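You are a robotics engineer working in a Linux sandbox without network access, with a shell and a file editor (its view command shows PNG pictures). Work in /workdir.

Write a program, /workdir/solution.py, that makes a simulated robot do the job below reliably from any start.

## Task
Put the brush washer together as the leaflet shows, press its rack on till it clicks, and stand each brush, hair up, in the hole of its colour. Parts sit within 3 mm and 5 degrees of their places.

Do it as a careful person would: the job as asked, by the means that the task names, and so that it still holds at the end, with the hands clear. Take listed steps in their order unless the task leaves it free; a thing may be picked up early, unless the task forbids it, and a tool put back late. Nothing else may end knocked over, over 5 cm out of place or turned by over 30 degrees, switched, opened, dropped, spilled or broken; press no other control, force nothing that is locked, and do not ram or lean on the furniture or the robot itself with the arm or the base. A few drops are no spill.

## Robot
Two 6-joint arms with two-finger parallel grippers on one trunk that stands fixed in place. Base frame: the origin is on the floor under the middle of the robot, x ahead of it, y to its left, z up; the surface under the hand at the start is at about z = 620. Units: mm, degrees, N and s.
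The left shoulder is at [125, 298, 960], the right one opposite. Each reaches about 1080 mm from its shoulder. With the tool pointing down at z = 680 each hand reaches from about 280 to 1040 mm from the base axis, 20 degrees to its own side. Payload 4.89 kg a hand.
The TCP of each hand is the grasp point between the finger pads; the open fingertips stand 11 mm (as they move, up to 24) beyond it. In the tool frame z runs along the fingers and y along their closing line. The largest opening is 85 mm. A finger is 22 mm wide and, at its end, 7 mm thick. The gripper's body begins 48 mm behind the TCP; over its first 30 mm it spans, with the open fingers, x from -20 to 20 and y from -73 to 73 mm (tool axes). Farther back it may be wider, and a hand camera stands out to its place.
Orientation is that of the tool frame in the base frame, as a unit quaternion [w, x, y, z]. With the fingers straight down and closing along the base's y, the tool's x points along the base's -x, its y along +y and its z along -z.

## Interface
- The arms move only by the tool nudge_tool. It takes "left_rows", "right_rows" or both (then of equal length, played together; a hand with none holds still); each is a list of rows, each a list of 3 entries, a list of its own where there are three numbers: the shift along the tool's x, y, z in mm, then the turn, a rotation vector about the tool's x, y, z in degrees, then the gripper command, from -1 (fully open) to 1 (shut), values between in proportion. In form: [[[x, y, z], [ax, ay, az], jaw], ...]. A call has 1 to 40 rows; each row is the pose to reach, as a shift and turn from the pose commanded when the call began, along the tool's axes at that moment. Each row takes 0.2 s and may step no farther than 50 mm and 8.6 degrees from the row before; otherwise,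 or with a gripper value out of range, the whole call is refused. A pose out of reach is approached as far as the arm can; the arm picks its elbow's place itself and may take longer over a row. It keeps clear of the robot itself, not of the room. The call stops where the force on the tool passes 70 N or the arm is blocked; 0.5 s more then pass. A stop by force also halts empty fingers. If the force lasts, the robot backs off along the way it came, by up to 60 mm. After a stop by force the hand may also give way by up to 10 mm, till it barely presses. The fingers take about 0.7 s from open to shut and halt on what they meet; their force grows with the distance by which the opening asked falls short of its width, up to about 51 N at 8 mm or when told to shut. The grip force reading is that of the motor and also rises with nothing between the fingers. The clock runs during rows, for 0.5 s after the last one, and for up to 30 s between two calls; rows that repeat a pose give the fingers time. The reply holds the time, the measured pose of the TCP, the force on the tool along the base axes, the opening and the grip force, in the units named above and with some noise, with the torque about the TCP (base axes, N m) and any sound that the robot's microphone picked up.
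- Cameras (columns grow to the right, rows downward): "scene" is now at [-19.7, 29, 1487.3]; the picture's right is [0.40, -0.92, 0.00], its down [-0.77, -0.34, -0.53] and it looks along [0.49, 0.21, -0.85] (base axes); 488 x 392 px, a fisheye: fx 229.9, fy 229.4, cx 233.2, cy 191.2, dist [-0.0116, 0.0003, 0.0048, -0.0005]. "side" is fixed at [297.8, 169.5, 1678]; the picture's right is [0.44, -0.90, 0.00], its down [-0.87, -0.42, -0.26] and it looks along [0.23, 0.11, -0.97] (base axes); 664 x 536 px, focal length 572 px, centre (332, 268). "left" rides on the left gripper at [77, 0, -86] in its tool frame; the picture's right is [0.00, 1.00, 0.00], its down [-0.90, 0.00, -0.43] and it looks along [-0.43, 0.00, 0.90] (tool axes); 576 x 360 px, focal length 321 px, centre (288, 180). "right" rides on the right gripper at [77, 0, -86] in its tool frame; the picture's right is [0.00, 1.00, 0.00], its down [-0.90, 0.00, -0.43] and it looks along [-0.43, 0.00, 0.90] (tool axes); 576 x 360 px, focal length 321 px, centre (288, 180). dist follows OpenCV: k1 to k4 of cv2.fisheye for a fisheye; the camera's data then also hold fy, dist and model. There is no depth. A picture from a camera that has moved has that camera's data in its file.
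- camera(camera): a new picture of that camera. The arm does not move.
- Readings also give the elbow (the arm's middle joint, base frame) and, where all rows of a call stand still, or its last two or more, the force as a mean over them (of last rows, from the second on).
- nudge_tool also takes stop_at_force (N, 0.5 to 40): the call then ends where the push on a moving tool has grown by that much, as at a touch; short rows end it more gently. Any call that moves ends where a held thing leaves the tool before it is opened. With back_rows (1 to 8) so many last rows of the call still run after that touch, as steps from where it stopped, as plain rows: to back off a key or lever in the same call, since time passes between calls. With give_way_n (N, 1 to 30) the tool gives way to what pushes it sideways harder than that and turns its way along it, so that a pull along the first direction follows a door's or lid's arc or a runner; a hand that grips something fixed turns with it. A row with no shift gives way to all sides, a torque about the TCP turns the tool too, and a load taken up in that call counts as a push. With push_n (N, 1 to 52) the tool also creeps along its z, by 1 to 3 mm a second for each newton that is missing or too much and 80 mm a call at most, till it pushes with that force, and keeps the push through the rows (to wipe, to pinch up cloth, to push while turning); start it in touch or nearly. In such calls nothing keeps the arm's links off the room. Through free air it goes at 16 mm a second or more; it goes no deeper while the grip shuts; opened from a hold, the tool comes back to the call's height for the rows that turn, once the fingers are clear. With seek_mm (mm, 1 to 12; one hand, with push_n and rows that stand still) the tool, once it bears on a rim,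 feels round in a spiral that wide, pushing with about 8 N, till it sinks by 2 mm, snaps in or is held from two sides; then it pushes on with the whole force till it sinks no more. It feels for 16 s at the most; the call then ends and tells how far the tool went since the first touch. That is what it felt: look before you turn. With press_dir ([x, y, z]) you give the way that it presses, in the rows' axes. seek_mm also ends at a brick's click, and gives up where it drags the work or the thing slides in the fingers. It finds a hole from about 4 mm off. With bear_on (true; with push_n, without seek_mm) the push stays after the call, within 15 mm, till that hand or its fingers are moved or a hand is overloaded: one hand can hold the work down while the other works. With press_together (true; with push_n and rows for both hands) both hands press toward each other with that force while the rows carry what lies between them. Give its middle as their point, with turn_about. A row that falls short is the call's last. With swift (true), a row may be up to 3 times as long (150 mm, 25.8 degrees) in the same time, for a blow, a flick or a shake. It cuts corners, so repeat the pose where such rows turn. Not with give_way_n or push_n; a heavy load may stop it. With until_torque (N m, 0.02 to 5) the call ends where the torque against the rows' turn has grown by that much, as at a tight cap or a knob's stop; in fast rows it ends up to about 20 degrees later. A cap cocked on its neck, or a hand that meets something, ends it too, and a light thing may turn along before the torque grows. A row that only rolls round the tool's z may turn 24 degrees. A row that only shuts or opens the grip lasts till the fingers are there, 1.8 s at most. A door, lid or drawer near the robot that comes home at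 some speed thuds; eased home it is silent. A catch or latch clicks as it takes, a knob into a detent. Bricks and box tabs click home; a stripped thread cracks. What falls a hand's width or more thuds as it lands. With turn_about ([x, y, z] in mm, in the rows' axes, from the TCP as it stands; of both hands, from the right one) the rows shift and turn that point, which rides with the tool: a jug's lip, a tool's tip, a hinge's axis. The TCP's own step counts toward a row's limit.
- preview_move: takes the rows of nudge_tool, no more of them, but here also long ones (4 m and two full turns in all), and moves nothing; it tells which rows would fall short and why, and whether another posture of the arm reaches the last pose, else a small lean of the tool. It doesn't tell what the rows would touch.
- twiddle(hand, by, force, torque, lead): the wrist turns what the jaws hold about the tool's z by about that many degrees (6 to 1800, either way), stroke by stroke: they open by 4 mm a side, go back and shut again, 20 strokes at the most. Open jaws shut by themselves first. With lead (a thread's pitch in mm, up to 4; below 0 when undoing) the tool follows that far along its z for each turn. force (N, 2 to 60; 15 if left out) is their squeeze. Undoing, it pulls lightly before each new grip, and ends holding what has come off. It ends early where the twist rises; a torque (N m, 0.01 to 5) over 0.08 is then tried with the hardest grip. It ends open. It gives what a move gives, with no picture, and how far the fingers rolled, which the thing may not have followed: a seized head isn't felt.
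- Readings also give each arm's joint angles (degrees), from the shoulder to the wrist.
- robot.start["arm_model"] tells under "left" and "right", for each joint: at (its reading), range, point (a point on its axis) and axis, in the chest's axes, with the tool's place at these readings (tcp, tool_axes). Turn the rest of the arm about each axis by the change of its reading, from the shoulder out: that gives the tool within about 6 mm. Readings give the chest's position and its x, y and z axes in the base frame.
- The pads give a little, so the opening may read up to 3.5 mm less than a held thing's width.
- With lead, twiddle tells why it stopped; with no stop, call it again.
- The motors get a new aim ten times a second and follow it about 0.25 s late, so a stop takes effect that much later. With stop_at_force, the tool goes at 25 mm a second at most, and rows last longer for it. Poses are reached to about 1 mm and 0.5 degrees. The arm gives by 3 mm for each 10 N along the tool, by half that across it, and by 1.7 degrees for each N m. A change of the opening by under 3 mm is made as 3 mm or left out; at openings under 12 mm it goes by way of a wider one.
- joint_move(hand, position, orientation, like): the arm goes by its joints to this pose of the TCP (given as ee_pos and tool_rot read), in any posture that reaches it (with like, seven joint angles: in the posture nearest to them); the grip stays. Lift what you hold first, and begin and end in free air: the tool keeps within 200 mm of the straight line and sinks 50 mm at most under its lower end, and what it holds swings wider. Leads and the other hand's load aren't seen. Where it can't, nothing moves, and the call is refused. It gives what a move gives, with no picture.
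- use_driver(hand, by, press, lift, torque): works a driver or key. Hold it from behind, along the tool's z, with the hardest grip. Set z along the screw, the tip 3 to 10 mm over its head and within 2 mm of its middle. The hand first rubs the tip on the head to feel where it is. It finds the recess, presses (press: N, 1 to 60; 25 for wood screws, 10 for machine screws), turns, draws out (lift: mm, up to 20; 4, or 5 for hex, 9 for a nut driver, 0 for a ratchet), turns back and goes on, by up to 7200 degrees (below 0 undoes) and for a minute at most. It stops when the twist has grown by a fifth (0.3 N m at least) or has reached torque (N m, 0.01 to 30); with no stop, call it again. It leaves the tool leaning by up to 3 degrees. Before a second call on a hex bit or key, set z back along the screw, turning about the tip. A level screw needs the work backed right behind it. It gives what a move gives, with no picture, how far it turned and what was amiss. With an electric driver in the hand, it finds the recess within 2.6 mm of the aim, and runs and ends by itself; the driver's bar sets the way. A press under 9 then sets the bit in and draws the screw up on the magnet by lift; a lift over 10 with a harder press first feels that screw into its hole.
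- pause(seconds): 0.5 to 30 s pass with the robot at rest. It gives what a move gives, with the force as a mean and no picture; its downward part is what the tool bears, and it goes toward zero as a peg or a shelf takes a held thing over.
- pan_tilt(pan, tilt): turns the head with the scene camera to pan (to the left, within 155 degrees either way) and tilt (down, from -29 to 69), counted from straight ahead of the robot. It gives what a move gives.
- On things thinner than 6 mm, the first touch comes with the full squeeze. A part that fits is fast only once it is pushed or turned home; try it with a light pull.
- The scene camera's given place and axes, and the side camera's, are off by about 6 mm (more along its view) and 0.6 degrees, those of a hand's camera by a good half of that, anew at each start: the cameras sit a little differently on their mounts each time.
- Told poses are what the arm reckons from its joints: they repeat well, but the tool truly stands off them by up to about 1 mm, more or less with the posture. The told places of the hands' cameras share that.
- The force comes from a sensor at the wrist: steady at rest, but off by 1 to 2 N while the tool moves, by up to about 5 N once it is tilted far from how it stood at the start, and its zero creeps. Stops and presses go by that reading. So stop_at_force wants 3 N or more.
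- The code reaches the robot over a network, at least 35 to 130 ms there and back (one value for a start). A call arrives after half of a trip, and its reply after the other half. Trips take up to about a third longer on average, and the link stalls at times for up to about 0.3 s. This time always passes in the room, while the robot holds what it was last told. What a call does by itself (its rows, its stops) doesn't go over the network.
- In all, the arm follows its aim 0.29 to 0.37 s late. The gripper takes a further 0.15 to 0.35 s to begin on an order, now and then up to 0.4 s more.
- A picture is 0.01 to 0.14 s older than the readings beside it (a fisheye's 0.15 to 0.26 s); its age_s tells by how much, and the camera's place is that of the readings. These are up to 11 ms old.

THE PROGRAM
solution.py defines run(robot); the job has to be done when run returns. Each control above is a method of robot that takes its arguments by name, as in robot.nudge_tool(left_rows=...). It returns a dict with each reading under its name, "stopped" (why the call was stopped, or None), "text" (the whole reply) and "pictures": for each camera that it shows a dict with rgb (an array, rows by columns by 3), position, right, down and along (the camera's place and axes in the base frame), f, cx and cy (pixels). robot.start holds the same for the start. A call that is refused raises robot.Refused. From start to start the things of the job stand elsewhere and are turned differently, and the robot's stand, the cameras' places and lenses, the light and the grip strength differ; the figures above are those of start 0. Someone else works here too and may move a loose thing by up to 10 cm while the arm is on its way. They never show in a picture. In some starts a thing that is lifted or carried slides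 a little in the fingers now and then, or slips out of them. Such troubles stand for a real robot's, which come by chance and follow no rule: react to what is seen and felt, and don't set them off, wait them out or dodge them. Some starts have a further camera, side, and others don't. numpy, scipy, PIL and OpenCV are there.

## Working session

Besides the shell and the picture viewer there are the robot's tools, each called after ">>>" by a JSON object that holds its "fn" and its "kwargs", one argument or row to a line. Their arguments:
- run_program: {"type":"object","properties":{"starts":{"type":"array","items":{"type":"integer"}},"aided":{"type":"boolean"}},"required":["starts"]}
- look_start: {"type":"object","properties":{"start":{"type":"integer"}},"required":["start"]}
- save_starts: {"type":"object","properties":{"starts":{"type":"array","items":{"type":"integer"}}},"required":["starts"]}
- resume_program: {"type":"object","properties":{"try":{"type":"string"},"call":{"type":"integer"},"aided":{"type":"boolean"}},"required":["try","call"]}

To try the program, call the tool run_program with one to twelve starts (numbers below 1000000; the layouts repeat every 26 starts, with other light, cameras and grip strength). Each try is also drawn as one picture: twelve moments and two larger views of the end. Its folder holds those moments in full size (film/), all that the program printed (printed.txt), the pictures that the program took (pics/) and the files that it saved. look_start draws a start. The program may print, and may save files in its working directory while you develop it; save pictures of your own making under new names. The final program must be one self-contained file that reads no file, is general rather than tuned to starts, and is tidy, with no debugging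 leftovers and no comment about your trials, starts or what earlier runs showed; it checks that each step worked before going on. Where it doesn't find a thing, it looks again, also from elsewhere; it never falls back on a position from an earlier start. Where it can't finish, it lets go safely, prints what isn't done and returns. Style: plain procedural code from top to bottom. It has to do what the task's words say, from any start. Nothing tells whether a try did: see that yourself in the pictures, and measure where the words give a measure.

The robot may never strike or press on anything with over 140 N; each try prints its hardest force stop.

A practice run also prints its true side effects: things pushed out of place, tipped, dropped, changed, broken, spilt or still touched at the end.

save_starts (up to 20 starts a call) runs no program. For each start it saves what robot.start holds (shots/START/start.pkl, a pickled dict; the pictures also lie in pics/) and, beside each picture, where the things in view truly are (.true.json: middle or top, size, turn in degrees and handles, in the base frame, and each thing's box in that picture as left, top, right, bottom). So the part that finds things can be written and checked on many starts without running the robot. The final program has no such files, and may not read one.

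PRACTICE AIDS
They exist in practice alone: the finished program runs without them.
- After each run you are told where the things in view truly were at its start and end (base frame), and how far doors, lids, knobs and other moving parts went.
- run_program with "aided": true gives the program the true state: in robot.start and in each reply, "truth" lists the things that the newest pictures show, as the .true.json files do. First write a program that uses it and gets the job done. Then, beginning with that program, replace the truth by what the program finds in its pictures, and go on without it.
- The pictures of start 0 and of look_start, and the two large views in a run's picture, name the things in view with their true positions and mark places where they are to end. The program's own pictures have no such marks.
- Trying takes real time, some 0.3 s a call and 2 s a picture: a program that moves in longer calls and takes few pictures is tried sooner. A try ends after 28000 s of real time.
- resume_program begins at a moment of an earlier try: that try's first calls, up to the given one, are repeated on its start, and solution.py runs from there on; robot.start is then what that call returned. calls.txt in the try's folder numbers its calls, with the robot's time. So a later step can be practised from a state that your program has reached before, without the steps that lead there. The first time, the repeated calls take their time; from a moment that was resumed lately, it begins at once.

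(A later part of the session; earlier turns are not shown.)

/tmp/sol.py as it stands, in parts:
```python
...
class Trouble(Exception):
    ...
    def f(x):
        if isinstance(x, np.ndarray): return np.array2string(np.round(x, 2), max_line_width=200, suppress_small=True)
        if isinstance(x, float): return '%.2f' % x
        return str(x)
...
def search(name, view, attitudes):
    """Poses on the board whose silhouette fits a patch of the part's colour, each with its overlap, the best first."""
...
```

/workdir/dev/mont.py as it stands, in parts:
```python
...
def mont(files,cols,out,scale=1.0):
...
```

>>> {"fn": "run_program", "kwargs": {
  "starts": [416,418,420,422,424,426,428,430,433,435,438,441]
}}

```text
start 416: the program ran to its end; ended at 1328 s after 511 calls; force stops 0; side effects: none; picture: runs/046_start416/film.png
truly, at the start (base frame, mm): long divider middle [718.0, 440.0, 672.0], turned 180.0 degrees; short divider middle [633.0, 440.0, 672.0], turned -90.0 degrees; scrub plate middle [646.0, 608.0, 670.0], turned -171.0 degrees; wiper comb middle [497.0, 377.0, 644.0], turned 179.0 degrees; flat wash brush middle [605.0, -71.0, 649.0], turned -90.0 degrees; stippling brush middle [605.0, -9.0, 649.0], turned -90.0 degrees; pointed brush middle [605.0, -131.0, 649.0], turned -90.0 degrees; brush rack middle [808.0, -92.0, 646.0], turned 12.0 degrees; brush basin middle [638.0, 200.0, 664.0], turned -90.0 degrees; washer parts board middle [638.0, 200.0, 635.0], turned -90.0 degrees
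truly, at the end (base frame, mm): long divider middle [608.0, 197.0, 674.0], turned -90.0 degrees; short divider middle [608.0, 149.0, 674.0], turned -90.0 degrees; scrub plate middle [608.0, 254.0, 675.0], turned -90.0 degrees; wiper comb middle [609.0, 245.0, 702.0], turned 90.0 degrees; flat wash brush middle [720.0, 251.0, 740.0], turned -78.0 degrees; stippling brush middle [723.0, 199.0, 740.0], turned -101.0 degrees; pointed brush middle [720.0, 148.0, 740.0], turned -78.0 degrees; brush rack middle [721.0, 200.0, 667.0], turned -90.0 degrees
truly, parts that move: top plan chest drawer slides from 0 (shut) to 613 (open) mm: 0 at the start, 0 to 0 on the way, 0 at the end; second plan chest drawer slides from 0 (shut) to 613 (open) mm: 0 at the start, 0 to 0 on the way, 0 at the end; third plan chest drawer slides from 0 (shut) to 613 (open) mm: 0 at the start, 0 to 0 on the way, 0 at the end
The washer is assembled and the brushes stand in it.

start 418: the program ran to its end; ended at 1643 s after 598 calls; force stops 0; side effects: none; picture: runs/046_start418/film.png
truly, at the start (base frame, mm): long divider middle [718.0, 190.0, 672.0], turned -180.0 degrees; short divider middle [633.0, 190.0, 672.0], turned -90.0 degrees; scrub plate middle [579.0, 339.0, 670.0], turned 73.0 degrees; wiper comb middle [506.0, 142.0, 644.0], turned -42.0 degrees; flat wash brush middle [606.0, -321.0, 649.0], turned -90.0 degrees; stippling brush middle [605.0, -259.0, 649.0], turned -90.0 degrees; pointed brush middle [606.0, -381.0, 649.0], turned -90.0 degrees; brush rack middle [783.0, -417.0, 646.0], turned 91.0 degrees; brush basin middle [638.0, -50.0, 664.0], turned -90.0 degrees; washer parts board middle [638.0, -50.0, 635.0], turned -90.0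 degrees; brush washer leaflet middle [953.0, 41.0, 753.0], turned -93.0 degrees
truly, at the end (base frame, mm): long divider middle [608.0, -52.0, 674.0], turned -90.0 degrees; short divider middle [607.0, -101.0, 674.0], turned -91.0 degrees; scrub plate middle [608.0, 5.0, 675.0], turned -90.0 degrees; wiper comb middle [608.0, -4.0, 702.0], turned -90.0 degrees; flat wash brush middle [720.0, 3.0, 740.0], turned -79.0 degrees; stippling brush middle [720.0, -49.0, 740.0], turned -102.0 degrees; pointed brush middle [719.0, -103.0, 740.0], turned -80.0 degrees; brush rack middle [720.0, -50.0, 667.0], turned -91.0 degrees
truly, parts that move: top plan chest drawer slides from 0 (shut) to 613 (open) mm: 0 at the start, 0 to 0 on the way, 0 at the end; second plan chest drawer slides from 0 (shut) to 613 (open) mm: 0 at the start, 0 to 0 on the way, 0 at the end; third plan chest drawer slides from 0 (shut) to 613 (open) mm: 0 at the start, 0 to 0 on the way, 0 at the end
Trying again, since the comb could not be made out.
The washer is assembled and the brushes stand in it.

start 420: the program ran to its end; ended at 1242 s after 471 calls; force stops 0; side effects: none; picture: runs/046_start420/film.png
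truly, at the start (base frame, mm): long divider middle [718.0, 240.0, 672.0], turned 180.0 degrees; short divider middle [633.0, 240.0, 672.0], turned -90.0 degrees; scrub plate middle [685.0, 388.0, 670.0], turned -94.0 degrees; wiper comb middle [485.0, 307.0, 644.0], turned -39.0 degrees; flat wash brush middle [605.0, -271.0, 649.0], turned -90.0 degrees; stippling brush middle [605.0, -209.0, 649.0], turned -90.0 degrees; pointed brush middle [605.0, -331.0, 649.0], turned -90.0 degrees; brush rack middle [816.0, -355.0, 644.0], turned 119.0 degrees
truly, at the end (base frame, mm): long divider middle [608.0, -2.0, 674.0], turned -90.0 degrees; short divider middle [608.0, -51.0, 674.0], turned -90.0 degrees; scrub plate middle [607.0, 54.0, 675.0], turned -90.0 degrees; wiper comb middle [609.0, 45.0, 702.0], turned -90.0 degrees; flat wash brush middle [720.0, 53.0, 740.0], turned -78.0 degrees; stippling brush middle [720.0, 0.0, 740.0], turned -101.0 degrees; pointed brush middle [720.0, -51.0, 740.0], turned -79.0 degrees; brush rack middle [721.0, 1.0, 667.0], turned -90.0 degrees
truly, parts that move: top plan chest drawer slides from 0 (shut) to 613 (open) mm: 0 at the start, 0 to 0 on the way, 0 at the end; second plan chest drawer slides from 0 (shut) to 613 (open) mm: 0 at the start, 0 to 0 on the way, 0 at the end; third plan chest drawer slides from 0 (shut) to 613 (open) mm: 0 at the start, 0 to 0 on the way, 0 at the end
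Trying again, since the rack slipped out of the fingers.
The washer is assembled and the brushes stand in it.

start 422: the program ran to its end; ended at 1205 s after 467 calls; force stops 0; side effects: none; picture: runs/046_start422/film.png
truly, at the start (base frame, mm): long divider middle [718.0, 240.0, 672.0], turned 180.0 degrees; short divider middle [633.0, 240.0, 672.0], turned -90.0 degrees; scrub plate middle [636.0, 396.0, 670.0], turned -9.0 degrees; wiper comb middle [503.0, 312.0, 644.0], turned -141.0 degrees; flat wash brush middle [605.0, -271.0, 649.0], turned -90.0 degrees; stippling brush middle [605.0, -209.0, 649.0], turned -90.0 degrees; pointed brush middle [605.0, -331.0, 649.0], turned -90.0 degrees; brush rack middle [797.0, -316.0, 646.0], turned -4.0 degrees; brush basin middle [638.0, 0.0, 664.0], turned -90.0 degrees; washer parts board middle [638.0, 0.0, 635.0], turned -90.0 degrees
truly, at the end (base frame, mm): long divider middle [608.0, -4.0, 674.0], turned -90.0 degrees; short divider middle [608.0, -53.0, 674.0], turned -89.0 degrees; scrub plate middle [608.0, 53.0, 675.0], turned -90.0 degrees; wiper comb middle [609.0, 44.0, 702.0], turned 90.0 degrees; flat wash brush middle [721.0, 51.0, 740.0], turned -79.0 degrees; stippling brush middle [720.0, -1.0, 740.0], turned -101.0 degrees; pointed brush middle [720.0, -53.0, 740.0], turned -79.0 degrees; brush rack middle [721.0, -1.0, 667.0], turned -90.0 degrees
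truly, parts that move: top plan chest drawer slides from 0 (shut) to 613 (open) mm: 0 at the start, 0 to 0 on the way, 0 at the end; second plan chest drawer slides from 0 (shut) to 613 (open) mm: 0 at the start, 0 to 0 on the way, 0 at the end; third plan chest drawer slides from 0 (shut) to 613 (open) mm: 0 at the start, 0 to 0 on the way, 0 at the end
The washer is assembled and the brushes stand in it.

start 424: the program ran to its end; ended at 1557 s after 510 calls; force stops 0; side effects: none; picture: runs/046_start424/film.png
truly, at the start (base frame, mm): long divider middle [768.0, 290.0, 672.0], turned 180.0 degrees; short divider middle [683.0, 290.0, 672.0], turned -90.0 degrees; scrub plate middle [758.0, 473.0, 670.0], turned 122.0 degrees; wiper comb middle [501.0, 170.0, 635.0], turned -3.0 degrees; flat wash brush middle [655.0, -221.0, 649.0], turned -90.0 degrees; stippling brush middle [655.0, -159.0, 649.0], turned -90.0 degrees; pointed brush middle [655.0, -281.0, 649.0], turned -90.0 degrees; brush rack middle [787.0, -356.0, 646.0], turned -150.0 degrees; brush basin middle [688.0, 50.0, 664.0], turned -90.0 degrees; washer parts board middle [688.0, 50.0, 635.0], turned -90.0 degrees
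truly, at the end (base frame, mm): long divider middle [659.0, 49.0, 674.0], turned -90.0 degrees; short divider middle [659.0, -1.0, 674.0], turned -90.0 degrees; scrub plate middle [658.0, 105.0, 675.0], turned -90.0 degrees; wiper comb middle [660.0, 95.0, 702.0], turned -90.0 degrees; flat wash brush middle [771.0, 104.0, 740.0], turned -79.0 degrees; stippling brush middle [772.0, 50.0, 740.0], turned -101.0 degrees; pointed brush middle [773.0, 0.0, 740.0], turned -79.0 degrees; brush rack middle [772.0, 51.0, 667.0], turned -90.0 degrees
truly, parts that move: top plan chest drawer slides from 0 (shut) to 613 (open) mm: 0 at the start, 0 to 0 on the way, 0 at the end; second plan chest drawer slides from 0 (shut) to 613 (open) mm: 0 at the start, 0 to 0 on the way, 0 at the end; third plan chest drawer slides from 0 (shut) to 613 (open) mm: 0 at the start, 0 to 0 on the way, 0 at the end
The washer is assembled and the brushes stand in it.

start 426: the program ran to its end; ended at 1524 s after 570 calls; force stops 0; side effects: none; picture: runs/046_start426/film.png
truly, at the start (base frame, mm): long divider middle [718.0, 440.0, 672.0], turned 180.0 degrees; short divider middle [633.0, 440.0, 672.0], turned -90.0 degrees; scrub plate middle [653.0, 620.0, 670.0], turned -105.0 degrees; wiper comb middle [528.0, 420.0, 644.0], turned -89.0 degrees; flat wash brush middle [605.0, -71.0, 649.0], turned -90.0 degrees; stippling brush middle [605.0, -9.0, 649.0], turned -90.0 degrees; pointed brush middle [605.0, -131.0, 649.0], turned -90.0 degrees; brush rack middle [814.0, -85.0, 645.0], turned 30.0 degrees; brush basin middle [638.0, 200.0, 664.0], turned -90.0 degrees; washer parts board middle [638.0, 200.0, 635.0], turned -90.0 degrees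; top plan chest drawer middle [720.0, 200.0, 532.0], slid to 0.0 (shut 0.0, open 613.0)
truly, at the end (base frame, mm): long divider middle [608.0, 197.0, 674.0], turned -90.0 degrees; short divider middle [608.0, 149.0, 674.0], turned 90.0 degrees; scrub plate middle [608.0, 254.0, 675.0], turned -90.0 degrees; wiper comb middle [608.0, 244.0, 702.0], turned -90.0 degrees; flat wash brush middle [720.0, 249.0, 740.0], turned -78.0 degrees; stippling brush middle [720.0, 199.0, 740.0], turned -101.0 degrees; pointed brush middle [720.0, 148.0, 740.0], turned -79.0 degrees; brush rack middle [721.0, 200.0, 667.0], turned -90.0 degrees
truly, parts that move: top plan chest drawer slides from 0 (shut) to 613 (open) mm: 0 at the start, 0 to 0 on the way, 0 at the end; second plan chest drawer slides from 0 (shut) to 613 (open) mm: 0 at the start, 0 to 0 on the way, 0 at the end; third plan chest drawer slides from 0 (shut) to 613 (open) mm: 0 at the start, 0 to 0 on the way, 0 at the end
The washer is assembled and the brushes stand in it.

start 428: the program ran to its end; ended at 1141 s after 431 calls; force stops 0; side effects: none; picture: runs/046_start428/film.png
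truly, at the start (base frame, mm): long divider middle [718.0, 190.0, 672.0], turned 180.0 degrees; short divider middle [633.0, 190.0, 672.0], turned -90.0 degrees; scrub plate middle [582.0, 363.0, 670.0], turned -115.0 degrees; wiper comb middle [678.0, 187.0, 644.0], turned -4.0 degrees; flat wash brush middle [605.0, -321.0, 649.0], turned -90.0 degrees; stippling brush middle [605.0, -259.0, 649.0], turned -90.0 degrees; pointed brush middle [605.0, -381.0, 649.0], turned -90.0 degrees; brush rack middle [797.0, -429.0, 646.0], turned -53.0 degrees; brush washer leaflet middle [938.0, -118.0, 753.0], turned -87.0 degrees; brush basin middle [638.0, -50.0, 664.0], turned -90.0 degrees; washer parts board middle [638.0, -50.0, 635.0], turned -90.0 degrees
truly, at the end (base frame, mm): long divider middle [608.0, -53.0, 674.0], turned -90.0 degrees; short divider middle [609.0, -101.0, 674.0], turned -90.0 degrees; scrub plate middle [607.0, 4.0, 675.0], turned -90.0 degrees; wiper comb middle [609.0, -5.0, 702.0], turned 90.0 degrees; flat wash brush middle [721.0, 1.0, 740.0], turned -78.0 degrees; stippling brush middle [719.0, -50.0, 740.0], turned -101.0 degrees; pointed brush middle [720.0, -102.0, 740.0], turned -78.0 degrees; brush rack middle [722.0, -50.0, 667.0], turned -90.0 degrees
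truly, parts that move: top plan chest drawer slides from 0 (shut) to 613 (open) mm: 0 at the start, 0 to 0 on the way, 0 at the end; second plan chest drawer slides from 0 (shut) to 613 (open) mm: 0 at the start, 0 to 0 on the way, 0 at the end; third plan chest drawer slides from 0 (shut) to 613 (open) mm: 0 at the start, 0 to 0 on the way, 0 at the end
The washer is assembled and the brushes stand in it.

start 430: the program ran to its end; ended at 1663 s after 575 calls; force stops 0; side effects: none; picture: runs/046_start430/film.png
truly, at the start (base frame, mm): long divider middle [768.0, 290.0, 672.0], turned 180.0 degrees; short divider middle [683.0, 290.0, 672.0], turned -90.0 degrees; scrub plate middle [754.0, 464.0, 670.0], turned 144.0 degrees; wiper comb middle [605.0, 204.0, 644.0], turned 100.0 degrees; flat wash brush middle [655.0, -221.0, 649.0], turned -90.0 degrees; stippling brush middle [655.0, -159.0, 649.0], turned -90.0 degrees; pointed brush middle [655.0, -281.0, 649.0], turned -90.0 degrees; brush rack middle [850.0, -280.0, 646.0], turned 0.0 degrees; brush basin middle [688.0, 50.0, 664.0], turned -90.0 degrees; washer parts board middle [688.0, 50.0, 635.0], turned -90.0 degrees
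truly, at the end (base frame, mm): long divider middle [658.0, 48.0, 674.0], turned -90.0 degrees; short divider middle [658.0, -2.0, 674.0], turned -90.0 degrees; scrub plate middle [657.0, 104.0, 675.0], turned -90.0 degrees; wiper comb middle [657.0, 94.0, 702.0], turned -90.0 degrees; flat wash brush middle [769.0, 102.0, 740.0], turned -78.0 degrees; stippling brush middle [770.0, 51.0, 740.0], turned -101.0 degrees; pointed brush middle [770.0, -1.0, 740.0], turned -78.0 degrees; brush rack middle [770.0, 50.0, 667.0], turned -90.0 degrees
truly, parts that move: top plan chest drawer slides from 0 (shut) to 613 (open) mm: 0 at the start, 0 to 0 on the way, 0 at the end; second plan chest drawer slides from 0 (shut) to 613 (open) mm: 0 at the start, 0 to 0 on the way, 0 at the end; third plan chest drawer slides from 0 (shut) to 613 (open) mm: 0 at the start, 0 to 0 on the way, 0 at the end
Trying again, since the comb was no longer where it had been.
The washer is assembled and the brushes stand in it.

start 433: the program ran to its end; ended at 1726 s after 542 calls; force stops 0; side effects: none; picture: runs/046_start433/film.png
truly, at the start (base frame, mm): long divider middle [301.0, 714.0, 672.0], turned -135.0 degrees; short divider middle [241.0, 653.0, 672.0], turned -45.0 degrees; scrub plate middle [174.0, 815.0, 670.0], turned -9.0 degrees; wiper comb middle [262.0, 538.0, 644.0], turned -46.0 degrees; flat wash brush middle [583.0, 273.0, 649.0], turned -45.0 degrees; stippling brush middle [540.0, 317.0, 649.0], turned -45.0 degrees; pointed brush middle [626.0, 231.0, 649.0], turned -45.0 degrees; brush rack middle [664.0, 420.0, 646.0], turned -39.0 degrees
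truly, at the end (base frame, mm): long divider middle [395.0, 464.0, 674.0], turned -45.0 degrees; short divider middle [429.0, 429.0, 674.0], turned 135.0 degrees; scrub plate middle [355.0, 503.0, 675.0], turned -46.0 degrees; wiper comb middle [361.0, 497.0, 702.0], turned -45.0 degrees; flat wash brush middle [436.0, 582.0, 740.0], turned 145.0 degrees; stippling brush middle [473.0, 544.0, 740.0], turned -57.0 degrees; pointed brush middle [509.0, 508.0, 740.0], turned -34.0 degrees; brush rack middle [473.0, 545.0, 667.0], turned -45.0 degrees; dryer switch middle [565.0, -733.0, 798.0], slid to 0.0 (shut 0.0, open 12.0); hair dryer middle [548.0, -773.0, 778.0], turned -135.0 degrees
truly, parts that move: top plan chest drawer slides from 0 (shut) to 613 (open) mm: 0 at the start, 0 to 0 on the way, 0 at the end; second plan chest drawer slides from 0 (shut) to 613 (open) mm: 0 at the start, 0 to 0 on the way, 0 at the end; third plan chest drawer slides from 0 (shut) to 613 (open) mm: 0 at the start, 0 to 0 on the way, 0 at the end; dryer switch slides from 0 (shut) to 12 (open) mm: 0 at the start, 0 to 0 on the way, 0 at the end
The washer is assembled and the brushes stand in it.

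start 435: the program ran to its end; ended at 1713 s after 564 calls; force stops 0; side effects: none; picture: runs/046_start435/film.png
truly, at the start (base frame, mm): long divider middle [301.0, 714.0, 672.0], turned -135.0 degrees; short divider middle [241.0, 653.0, 672.0], turned -45.0 degrees; scrub plate middle [68.0, 710.0, 670.0], turned -53.0 degrees; wiper comb middle [228.0, 479.0, 644.0], turned 46.0 degrees; flat wash brush middle [583.0, 273.0, 649.0], turned -45.0 degrees; stippling brush middle [540.0, 317.0, 649.0], turned -45.0 degrees; pointed brush middle [626.0, 231.0, 649.0], turned -45.0 degrees; brush rack middle [785.0, 381.0, 643.0], turned -27.0 degrees
truly, at the end (base frame, mm): long divider middle [396.0, 464.0, 674.0], turned -45.0 degrees; short divider middle [431.0, 430.0, 674.0], turned 135.0 degrees; scrub plate middle [356.0, 505.0, 675.0], turned -45.0 degrees; wiper comb middle [363.0, 498.0, 702.0], turned -45.0 degrees; flat wash brush middle [439.0, 582.0, 740.0], turned 56.0 degrees; stippling brush middle [473.0, 545.0, 740.0], turned -57.0 degrees; pointed brush middle [511.0, 509.0, 740.0], turned -34.0 degrees; brush rack middle [475.0, 546.0, 667.0], turned -45.0 degrees; dryer switch middle [565.0, -733.0, 798.0], slid to 0.0 (shut 0.0, open 12.0); hair dryer middle [548.0, -773.0, 778.0], turned -135.0 degrees
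truly, parts that move: top plan chest drawer slides from 0 (shut) to 613 (open) mm: 0 at the start, 0 to 0 on the way, 0 at the end; second plan chest drawer slides from 0 (shut) to 613 (open) mm: 0 at the start, 0 to 0 on the way, 0 at the end; third plan chest drawer slides from 0 (shut) to 613 (open) mm: 0 at the start, 0 to 0 on the way, 0 at the end; dryer switch slides from 0 (shut) to 12 (open) mm: 0 at the start, 0 to 0 on the way, 0 at the end
Trying again, since the rack slipped out of the fingers.
Trying again, since the rack slipped out of the fingers.
The washer is assembled and the brushes stand in it.

start 438: the program ran to its end; ended at 1136 s after 417 calls; force stops 0; side effects: none; picture: runs/046_start438/film.png
truly, at the start (base frame, mm): long divider middle [718.0, 440.0, 672.0], turned 180.0 degrees; short divider middle [633.0, 440.0, 672.0], turned -90.0 degrees; scrub plate middle [573.0, 604.0, 670.0], turned -107.0 degrees; wiper comb middle [741.0, 619.0, 644.0], turned 36.0 degrees; flat wash brush middle [605.0, -71.0, 649.0], turned -90.0 degrees; stippling brush middle [605.0, -9.0, 649.0], turned -90.0 degrees; pointed brush middle [605.0, -131.0, 649.0], turned -90.0 degrees; brush rack middle [822.0, -134.0, 644.0], turned 159.0 degrees; brush basin middle [638.0, 200.0, 664.0], turned -90.0 degrees; washer parts board middle [638.0, 200.0, 635.0], turned -90.0 degrees
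truly, at the end (base frame, mm): long divider middle [609.0, 197.0, 674.0], turned -90.0 degrees; short divider middle [609.0, 148.0, 674.0], turned 90.0 degrees; scrub plate middle [608.0, 253.0, 675.0], turned -90.0 degrees; wiper comb middle [609.0, 244.0, 702.0], turned 90.0 degrees; flat wash brush middle [721.0, 251.0, 740.0], turned -79.0 degrees; stippling brush middle [721.0, 200.0, 740.0], turned -101.0 degrees; pointed brush middle [720.0, 147.0, 740.0], turned -79.0 degrees; brush rack middle [722.0, 199.0, 667.0], turned -90.0 degrees
truly, parts that move: top plan chest drawer slides from 0 (shut) to 613 (open) mm: 0 at the start, 0 to 0 on the way, 0 at the end; second plan chest drawer slides from 0 (shut) to 613 (open) mm: 0 at the start, 0 to 0 on the way, 0 at the end; third plan chest drawer slides from 0 (shut) to 613 (open) mm: 0 at the start, 0 to 0 on the way, 0 at the end
The washer is assembled and the brushes stand in it.

start 441: the program ran to its end; ended at 2176 s after 1030 calls; force stops 0; side effects: none; picture: runs/046_start441/film.png
truly, at the start (base frame, mm): long divider middle [668.0, 240.0, 672.0], turned 180.0 degrees; short divider middle [583.0, 240.0, 672.0], turned -90.0 degrees; scrub plate middle [624.0, 385.0, 670.0], turned 96.0 degrees; wiper comb middle [452.0, 282.0, 635.0], turned 180.0 degrees; flat wash brush middle [555.0, -271.0, 649.0], turned -90.0 degrees; stippling brush middle [555.0, -209.0, 649.0], turned -90.0 degrees; pointed brush middle [555.0, -331.0, 649.0], turned -90.0 degrees; brush rack middle [734.0, -287.0, 646.0], turned 136.0 degrees; brush basin middle [588.0, 0.0, 664.0], turned -90.0 degrees
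truly, at the end (base frame, mm): long divider middle [558.0, -2.0, 674.0], turned -90.0 degrees; short divider middle [558.0, -51.0, 674.0], turned -90.0 degrees; scrub plate middle [558.0, 54.0, 675.0], turned -90.0 degrees; wiper comb middle [572.0, 45.0, 684.0], turned -90.0 degrees; flat wash brush middle [555.0, -271.0, 649.0], turned -90.0 degrees; stippling brush middle [555.0, -209.0, 649.0], turned -90.0 degrees; pointed brush middle [555.0, -331.0, 649.0], turned -90.0 degrees; brush rack middle [734.0, -287.0, 646.0], turned 136.0 degrees
truly, parts that move: top plan chest drawer slides from 0 (shut) to 613 (open) mm: 0 at the start, 0 to 0 on the way, 0 at the end; second plan chest drawer slides from 0 (shut) to 613 (open) mm: 0 at the start, 0 to 0 on the way, 0 at the end; third plan chest drawer slides from 0 (shut) to 613 (open) mm: 0 at the start, 0 to 0 on the way, 0 at the end
Trying again, since the comb could not be made out.
Trying again, since the comb could not be made out.
Trying again, since the comb could not be made out.
Trying again, since the comb could not be made out.
Trying again, since the comb could not be made out.
Trying again, since the comb could not be made out.
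Trying again, since the comb could not be made out.
Trying again, since the comb could not be made out.
Trying again, since the comb could not be made out.
Trying again, since the comb could not be made out.
Stopping, since the comb could not be put in its place.
Not in place: comb, rack, red brush, yellow brush, green brush.
```

```bash
cd /workdir; cmp solution.py old/final_v2.py && ls runs/046_start441 runs/046_start441/film | head -40; ls runs/046_start441/pics | wc -l; sed -n 1,400p runs/046_start441/calls.txt | cut -c1-150 | sed -n 120,330p
```

```text
runs/046_start441:
calls.txt
film
film.png
pics
printed.txt
solution.py

runs/046_start441/film:
00_0s.png
01_59s.png
02_117s.png
03_190s.png
04_334s.png
05_486s.png
06_788s.png
07_1080s.png
08_1336s.png
09_1561s.png
10_1931s.png
11_2176s.png
644
120 320.7 s nudge_tool
121 321.8 s pause
122 321.9 s camera
123 325.1 s nudge_tool
124 333.6 s nudge_tool
125 341.9 s nudge_tool
126 347.2 s nudge_tool
127 348.3 s pause
128 348.4 s camera
129 349.4 s nudge_tool
130 352.0 s nudge_tool
131 353.9 s nudge_tool
132 355.6 s nudge_tool
133 358.2 s nudge_tool
134 370.2 s nudge_tool
135 378.3 s nudge_tool
136 381.3 s nudge_tool
137 382.4 s pause
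138 382.5 s camera
139 383.6 s pause
140 383.8 s camera
141 383.9 s camera
142 385.0 s nudge_tool
143 387.1 s nudge_tool
144 388.2 s pause
145 388.3 s camera
146 388.4 s camera
147 390.1 s nudge_tool
148 394.0 s nudge_tool
149 397.1 s nudge_tool
150 400.5 s nudge_tool
151 401.4 s nudge_tool
152 403.1 s nudge_tool
153 405.2 s nudge_tool
154 406.3 s pause
155 406.4 s camera
156 406.6 s camera
157 409.8 s nudge_tool
158 413.1 s nudge_tool
159 414.9 s nudge_tool
160 416.0 s pause
161 416.1 s camera
162 424.2 s nudge_tool
163 425.3 s pause
164 425.4 s camera
165 436.6 s nudge_tool
166 445.4 s nudge_tool
167 453.6 s nudge_tool
168 458.3 s nudge_tool
169 459.4 s pause
170 459.5 s camera
171 460.5 s nudge_tool
172 463.1 s nudge_tool
173 465.0 s nudge_tool
174 466.9 s nudge_tool
175 469.7 s nudge_tool
176 485.5 s nudge_tool
177 489.5 s nudge_tool
178 490.6 s pause
179 490.7 s camera
180 491.7 s nudge_tool
181 493.7 s nudge_tool
182 496.4 s nudge_tool
183 497.3 s nudge_tool
184 498.8 s nudge_tool
185 500.9 s nudge_tool
186 505.3 s nudge_tool
187 507.3 s nudge_tool
188 508.4 s pause
189 508.5 s camera
190 517.5 s nudge_tool
191 518.6 s pause
192 518.7 s camera
193 521.7 s nudge_tool
194 528.2 s nudge_tool
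195 529.3 s pause
196 529.4 s camera
197 530.4 s nudge_tool
198 533.1 s nudge_tool
199 535.0 s nudge_tool
200 536.8 s nudge_tool
201 539.5 s nudge_tool
202 565.5 s nudge_tool
203 570.5 s nudge_tool
204 575.9 s nudge_tool
205 577.0 s pause
206 577.1 s camera
207 578.3 s pause
208 578.4 s camera
209 578.5 s camera
210 580.9 s nudge_tool
211 582.9 s nudge_tool
212 584.0 s pause
213 584.1 s camera
214 584.3 s camera
215 587.1 s nudge_tool
216 591.0 s nudge_tool
217 594.7 s nudge_tool
218 595.5 s nudge_tool
219 597.4 s nudge_tool
220 599.5 s nudge_tool
221 600.6 s pause
222 600.7 s camera
223 600.9 s camera
224 606.6 s nudge_tool
225 611.3 s nudge_tool
226 613.2 s nudge_tool
227 614.2 s pause
228 614.3 s camera
229 628.6 s nudge_tool
230 629.7 s pause
231 629.8 s camera
232 639.9 s nudge_tool
233 641.1 s pause
234 641.1 s camera
235 643.1 s nudge_tool
236 644.2 s pause
237 644.3 s camera
238 646.9 s nudge_tool
239 648.0 s pause
240 648.1 s camera
241 651.9 s nudge_tool
242 653.0 s pause
243 653.0 s camera
244 655.2 s nudge_tool
245 656.3 s pause
246 656.4 s camera
247 659.1 s nudge_tool
248 660.2 s pause
249 660.3 s camera
250 665.7 s nudge_tool
251 666.8 s pause
252 666.9 s camera
253 673.6 s nudge_tool
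254 674.7 s pause
255 674.8 s camera
256 681.1 s nudge_tool
257 682.1 s pause
258 682.2 s camera
259 686.4 s nudge_tool
260 687.5 s pause
261 687.5 s camera
262 689.5 s nudge_tool
263 690.6 s pause
264 690.7 s camera
265 697.3 s nudge_tool
266 698.3 s pause
267 698.4 s camera
268 704.6 s nudge_tool
269 705.7 s pause
270 705.8 s camera
271 712.6 s nudge_tool
272 713.7 s pause
273 713.8 s camera
274 722.9 s nudge_tool
275 724.0 s pause
276 724.1 s camera
277 728.8 s nudge_tool
278 729.9 s pause
279 730.0 s camera
280 732.1 s nudge_tool
281 733.2 s pause
282 733.3 s camera
283 740.7 s nudge_tool
284 741.8 s pause
285 741.9 s camera
286 746.0 s nudge_tool
287 747.1 s pause
288 747.2 s camera
289 754.6 s nudge_tool
290 755.7 s pause
291 755.8 s camera
292 764.2 s nudge_tool
293 765.3 s pause
294 765.4 s camera
295 768.3 s nudge_tool
296 769.4 s pause
297 769.5 s camera
298 771.6 s nudge_tool
299 772.7 s pause
300 772.8 s camera
301 777.8 s nudge_tool
302 778.9 s pause
303 779.0 s camera
304 788.0 s nudge_tool
305 789.1 s pause
306 789.1 s camera
307 791.3 s nudge_tool
308 792.4 s pause
309 792.4 s camera
310 795.1 s nudge_tool
311 796.2 s pause
312 796.3 s camera
313 801.7 s nudge_tool
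314 802.8 s pause
315 802.9 s camera
316 808.8 s nudge_tool
317 809.9 s pause
318 810.2 s camera
319 816.6 s nudge_tool
320 817.7 s pause
321 817.8 s camera
322 821.6 s nudge_tool
323 822.7 s pause
324 822.8 s camera
325 824.8 s nudge_tool
326 825.9 s pause
327 826.0 s camera
328 828.8 s nudge_tool
329 829.8 s pause
330 829.9 s camera
```

View /workdir/runs/046_start441/film.png

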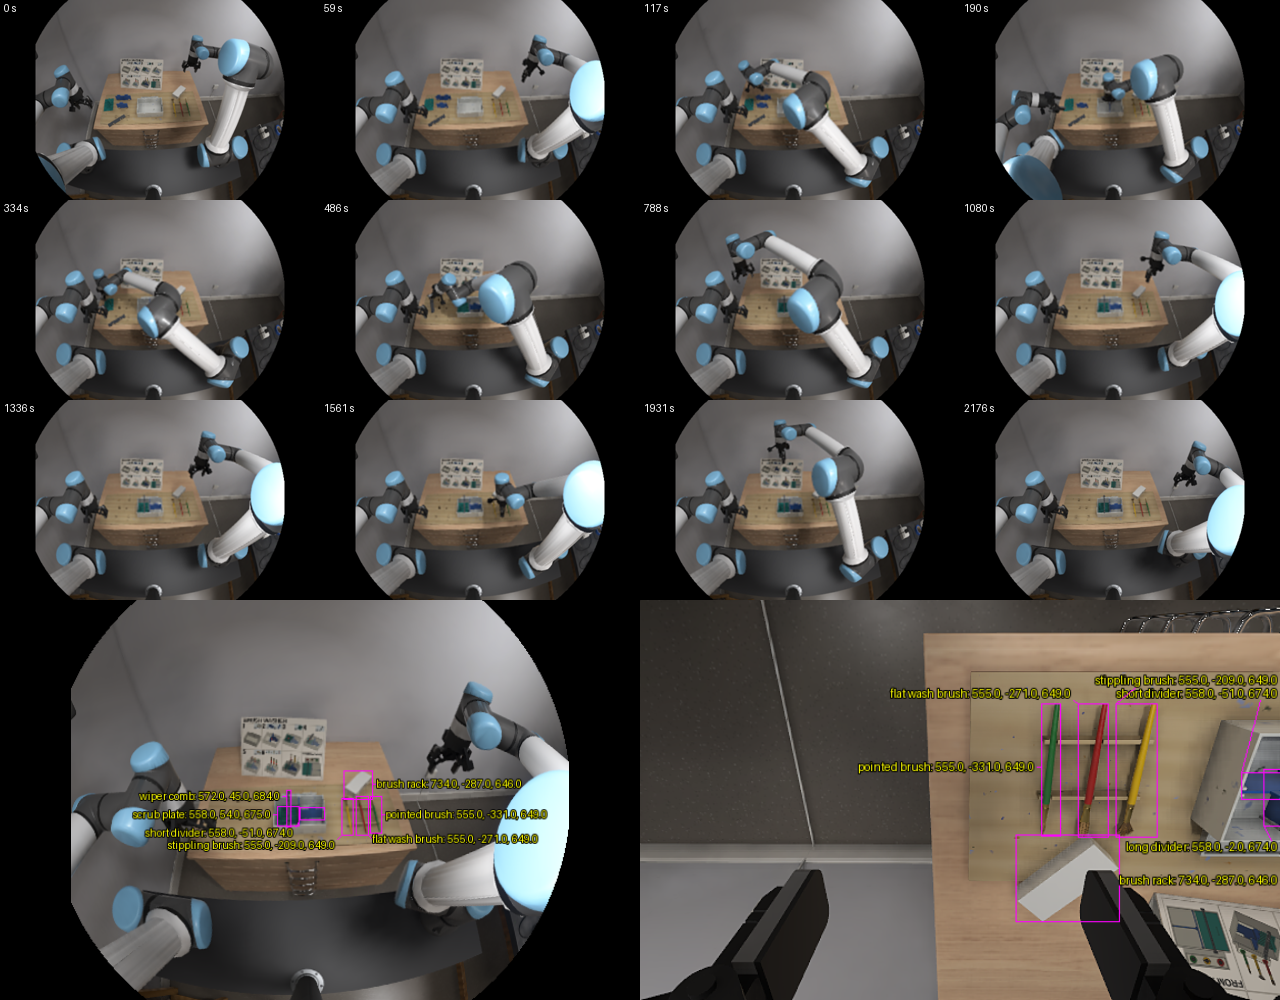

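```bash
cd /workdir/runs/046_start441 && ls pics | grep png | sed -n 40,75p | tr '\n' ' '; head -5 calls.txt; cat /workdir/dev/mont.py
```

```text
1045_right.png 1048_right.png 104_right.png 1051_right.png 1054_right.png 1057_right.png 1060_right.png 1063_right.png 1066_right.png 1069_right.png 1073_right.png 1076_right.png 1080_right.png 1083_right.png 1086_right.png 1089_right.png 109_right.png 119_left.png 121_right.png 122_left.png 126_right.png 127_left.png 138_right.png 139_left.png 144_right.png 149_right.png 156_right.png 168_left.png 170_right.png 171_left.png 175_right.png 176_left.png 186_right.png 187_left.png 192_right.png 196_right.png 1 3.7 s nudge_tool
2 4.8 s pause
3 4.9 s camera
4 11.3 s nudge_tool
5 15.6 s nudge_tool
import cv2, numpy as np, sys
def mont(files,cols,out,scale=1.0):
    ims=[cv2.imread(f) if isinstance(f,str) else f for f in files]
    ims=[cv2.resize(i,None,fx=scale,fy=scale,interpolation=cv2.INTER_AREA if scale<1 else cv2.INTER_CUBIC) for i in ims]
    h=max(i.shape[0] for i in ims); w=max(i.shape[1] for i in ims)
    rows=(len(ims)+cols-1)//cols
    M=np.zeros((rows*h,cols*w,3),np.uint8)
    for k,i in enumerate(ims):
        M[k//cols*h:k//cols*h+i.shape[0],k%cols*w:k%cols*w+i.shape[1]]=i
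    cv2.imwrite(out,M)
if __name__=='__main__':
    mont(sys.argv[4:],int(sys.argv[1]),sys.argv[3],float(sys.argv[2]))
```

```bash
cd /workdir/runs/046_start441 && python3 - <<'E'
import glob,re,cv2,sys
sys.path.insert(0,'/workdir/dev')
from mont import mont
fs=sorted(glob.glob('pics/*.png'),key=lambda f:int(re.search(r'(\d+)_',f)[1]))
calls=[l.split() for l in open('calls.txt') if 'camera' in l]
fs=[f for f in fs if not f.startswith('pics/000')]
print(len(fs),len(calls))
m={int(c[0]):f for c,f in zip(calls,fs)}
sel=[c for c in m if 161<=c<=234]
print([(c,m[c]) for c in sel])
ims=[]
for c in sel:
    im=cv2.rotate(cv2.imread(m[c]),1); cv2.putText(im,'%d %s'%(c,m[c][5:-4]),(5,350),0,.6,(0,255,255),2); ims.append(im)
mont(ims[:18],3,'/tmp/a.png')
E
```

```text
318 318
[(161, 'pics/192_right.png'), (164, 'pics/196_right.png'), (170, 'pics/203_right.png'), (179, 'pics/213_right.png'), (189, 'pics/223_right.png'), (192, 'pics/227_right.png'), (196, 'pics/231_right.png'), (206, 'pics/242_left.png'), (208, 'pics/244_right.png'), (209, 'pics/245_left.png'), (213, 'pics/249_right.png'), (214, 'pics/250_left.png'), (222, 'pics/259_right.png'), (223, 'pics/260_left.png'), (228, 'pics/265_right.png'), (231, 'pics/269_right.png'), (234, 'pics/272_right.png')]
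```

View /tmp/a.png

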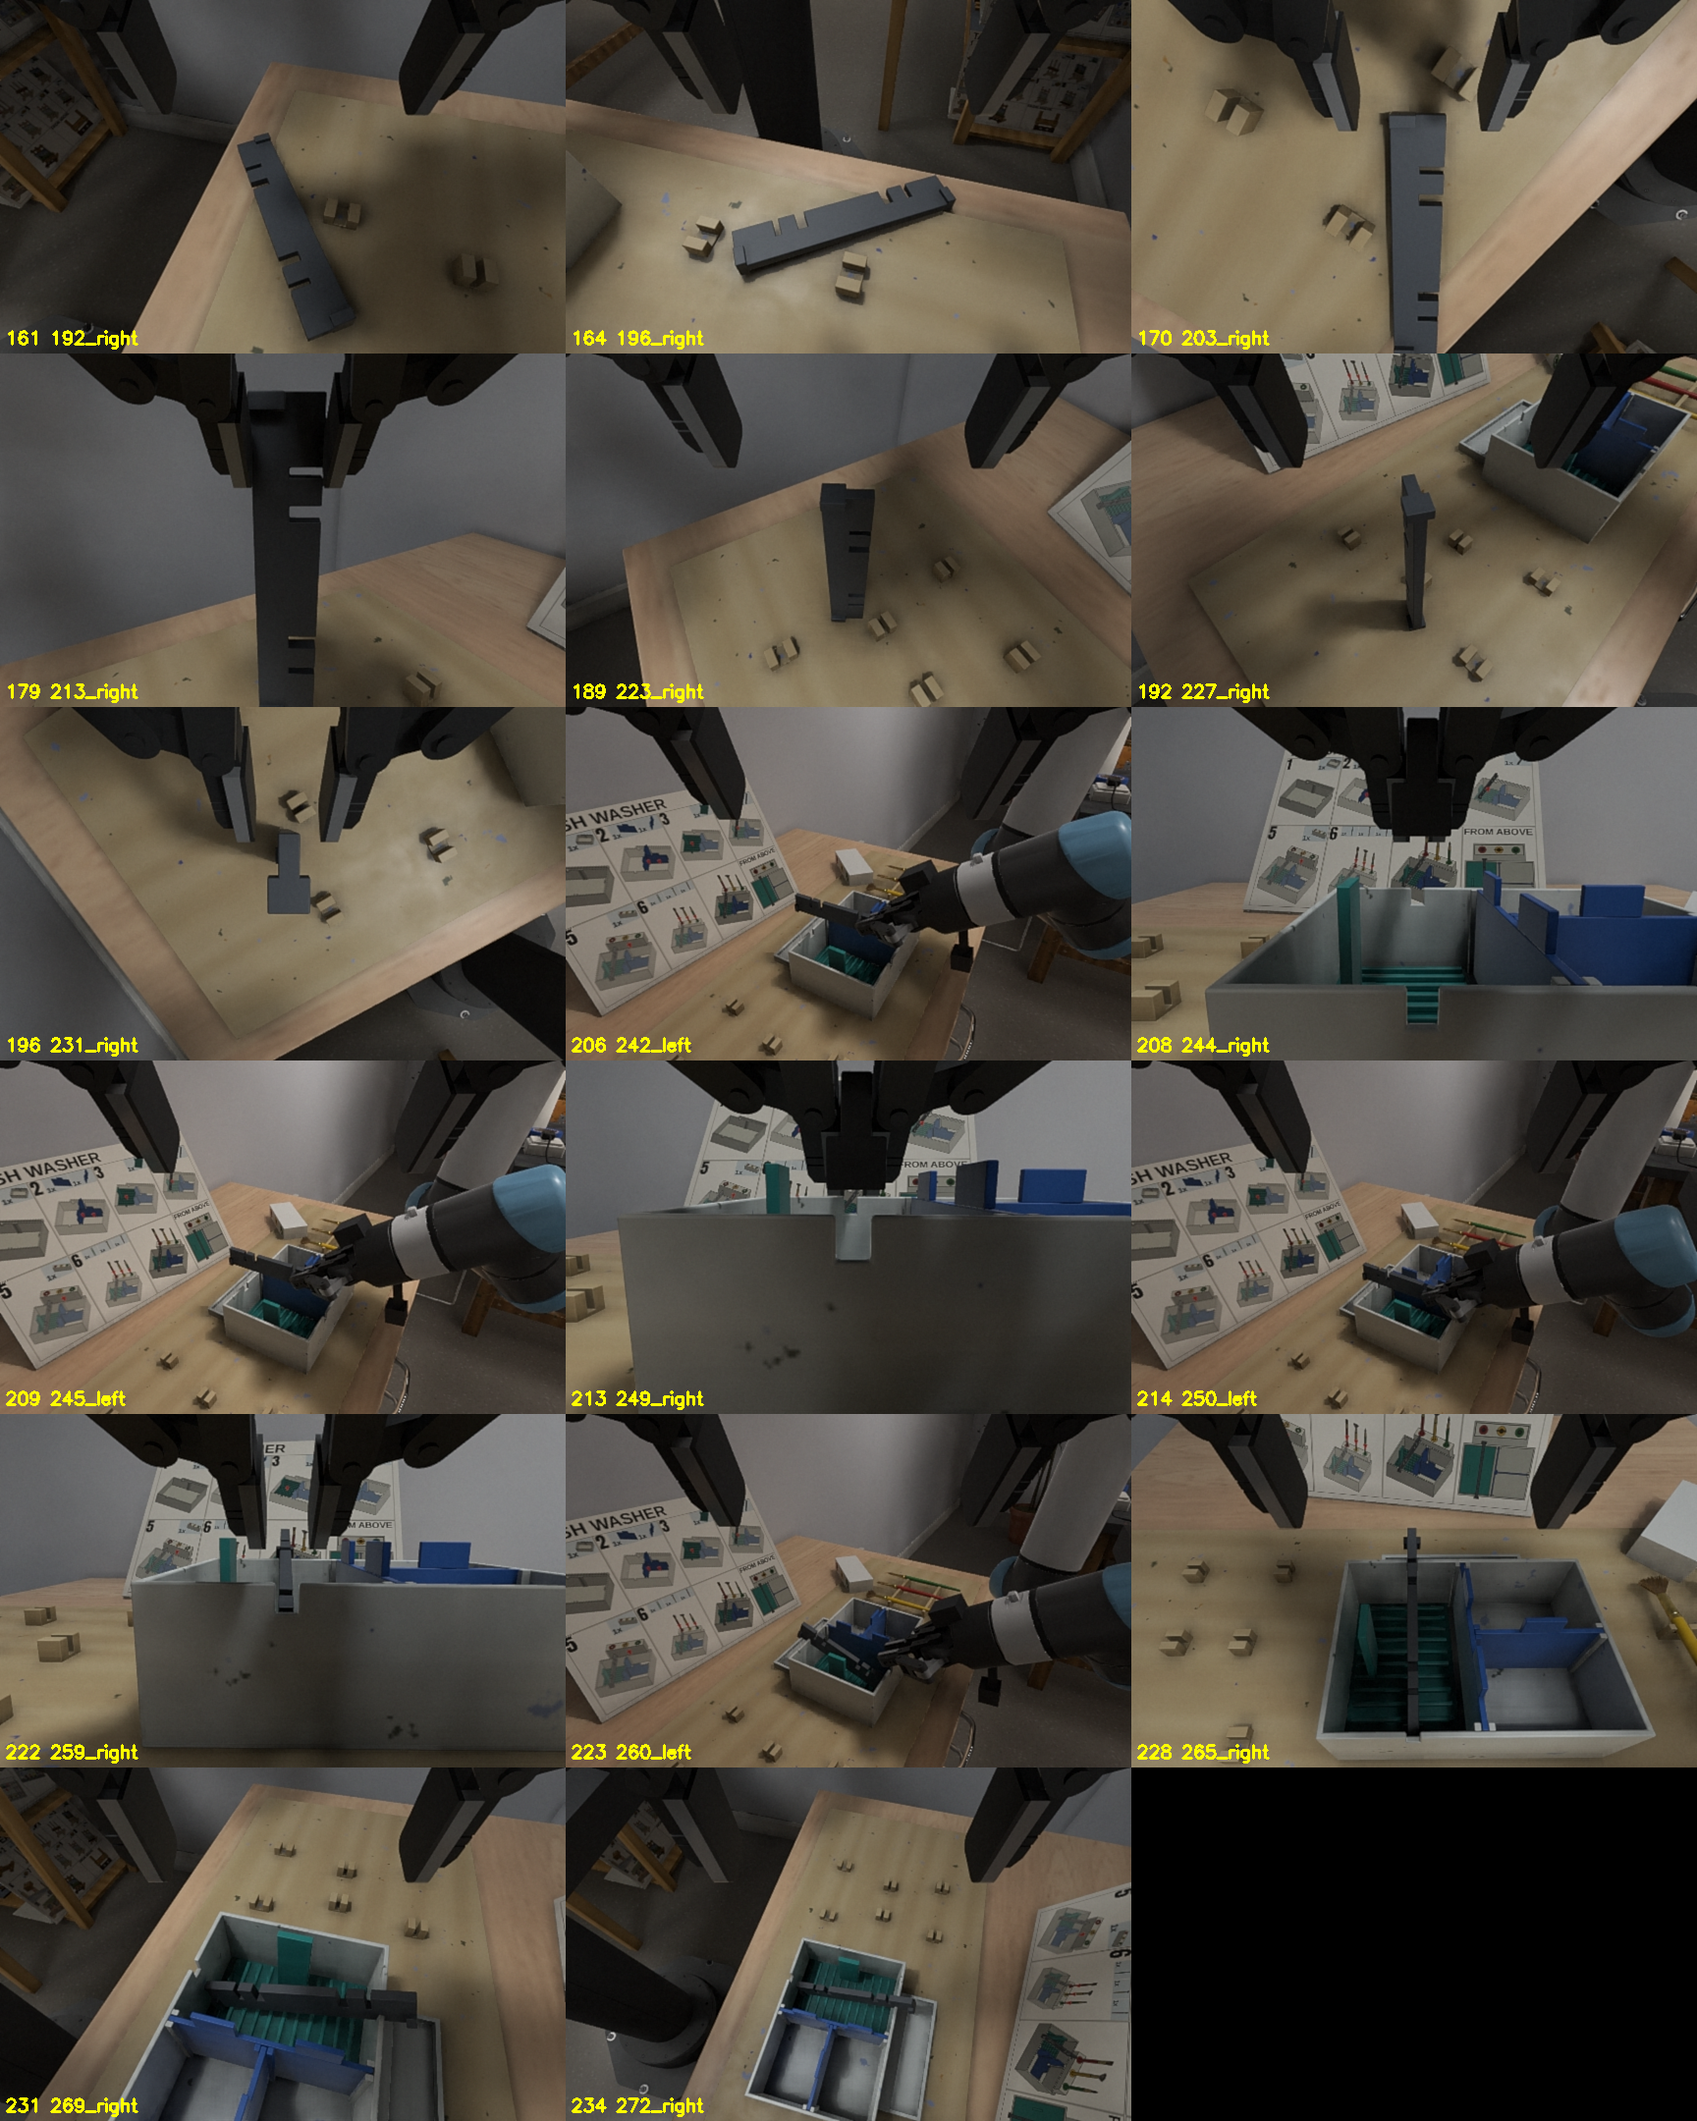

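```bash
cd /workdir/runs/046_start441 && cat pics/249_right.json; echo; cat pics/244_right.json; echo; cat pics/231_right.json; echo; python3 - <<'E'
import cv2,sys
sys.path.insert(0,'/workdir/dev')
from mont import mont
ims=[]
for f in ('245_left','250_left','260_left'):
    im=cv2.rotate(cv2.imread('pics/%s.png'%f),1)[170:320,200:400]
    ims.append(cv2.resize((255*(im/255.)**.55).astype('uint8'),None,fx=4,fy=4,interpolation=cv2.INTER_CUBIC))
for f in ('244_right','249_right','259_right'):
    im=cv2.rotate(cv2.imread('pics/%s.png'%f),1)[0:225,150:450]
    ims.append(cv2.resize((255*(im/255.)**.45).astype('uint8'),(800,600),interpolation=cv2.INTER_CUBIC))
mont(ims,3,'/tmp/a.png',0.8)
E
```

```text
{"position": [401.4, 43.1, 708.8], "right": [-0.0052, 1.0, -0.0024], "down": [0.1602, 0.0031, 0.9871], "along": [0.9871, 0.0048, -0.1602], "f": 321.3, "cx": 288.0, "cy": 180.0, "age_s": 0.045}
{"position": [401.0, 44.4, 745.2], "right": [-0.0055, 1.0, -0.0011], "down": [0.1768, 0.0021, 0.9843], "along": [0.9842, 0.0052, -0.1768], "f": 321.3, "cx": 288.0, "cy": 180.0, "age_s": 0.033}
{"position": [579.8, 288.5, 909.8], "right": [0.5203, 0.854, 0.0004], "down": [0.8398, -0.5116, -0.1817], "along": [-0.155, 0.0948, -0.9834], "f": 321.3, "cx": 288.0, "cy": 180.0, "age_s": 0.05}
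```

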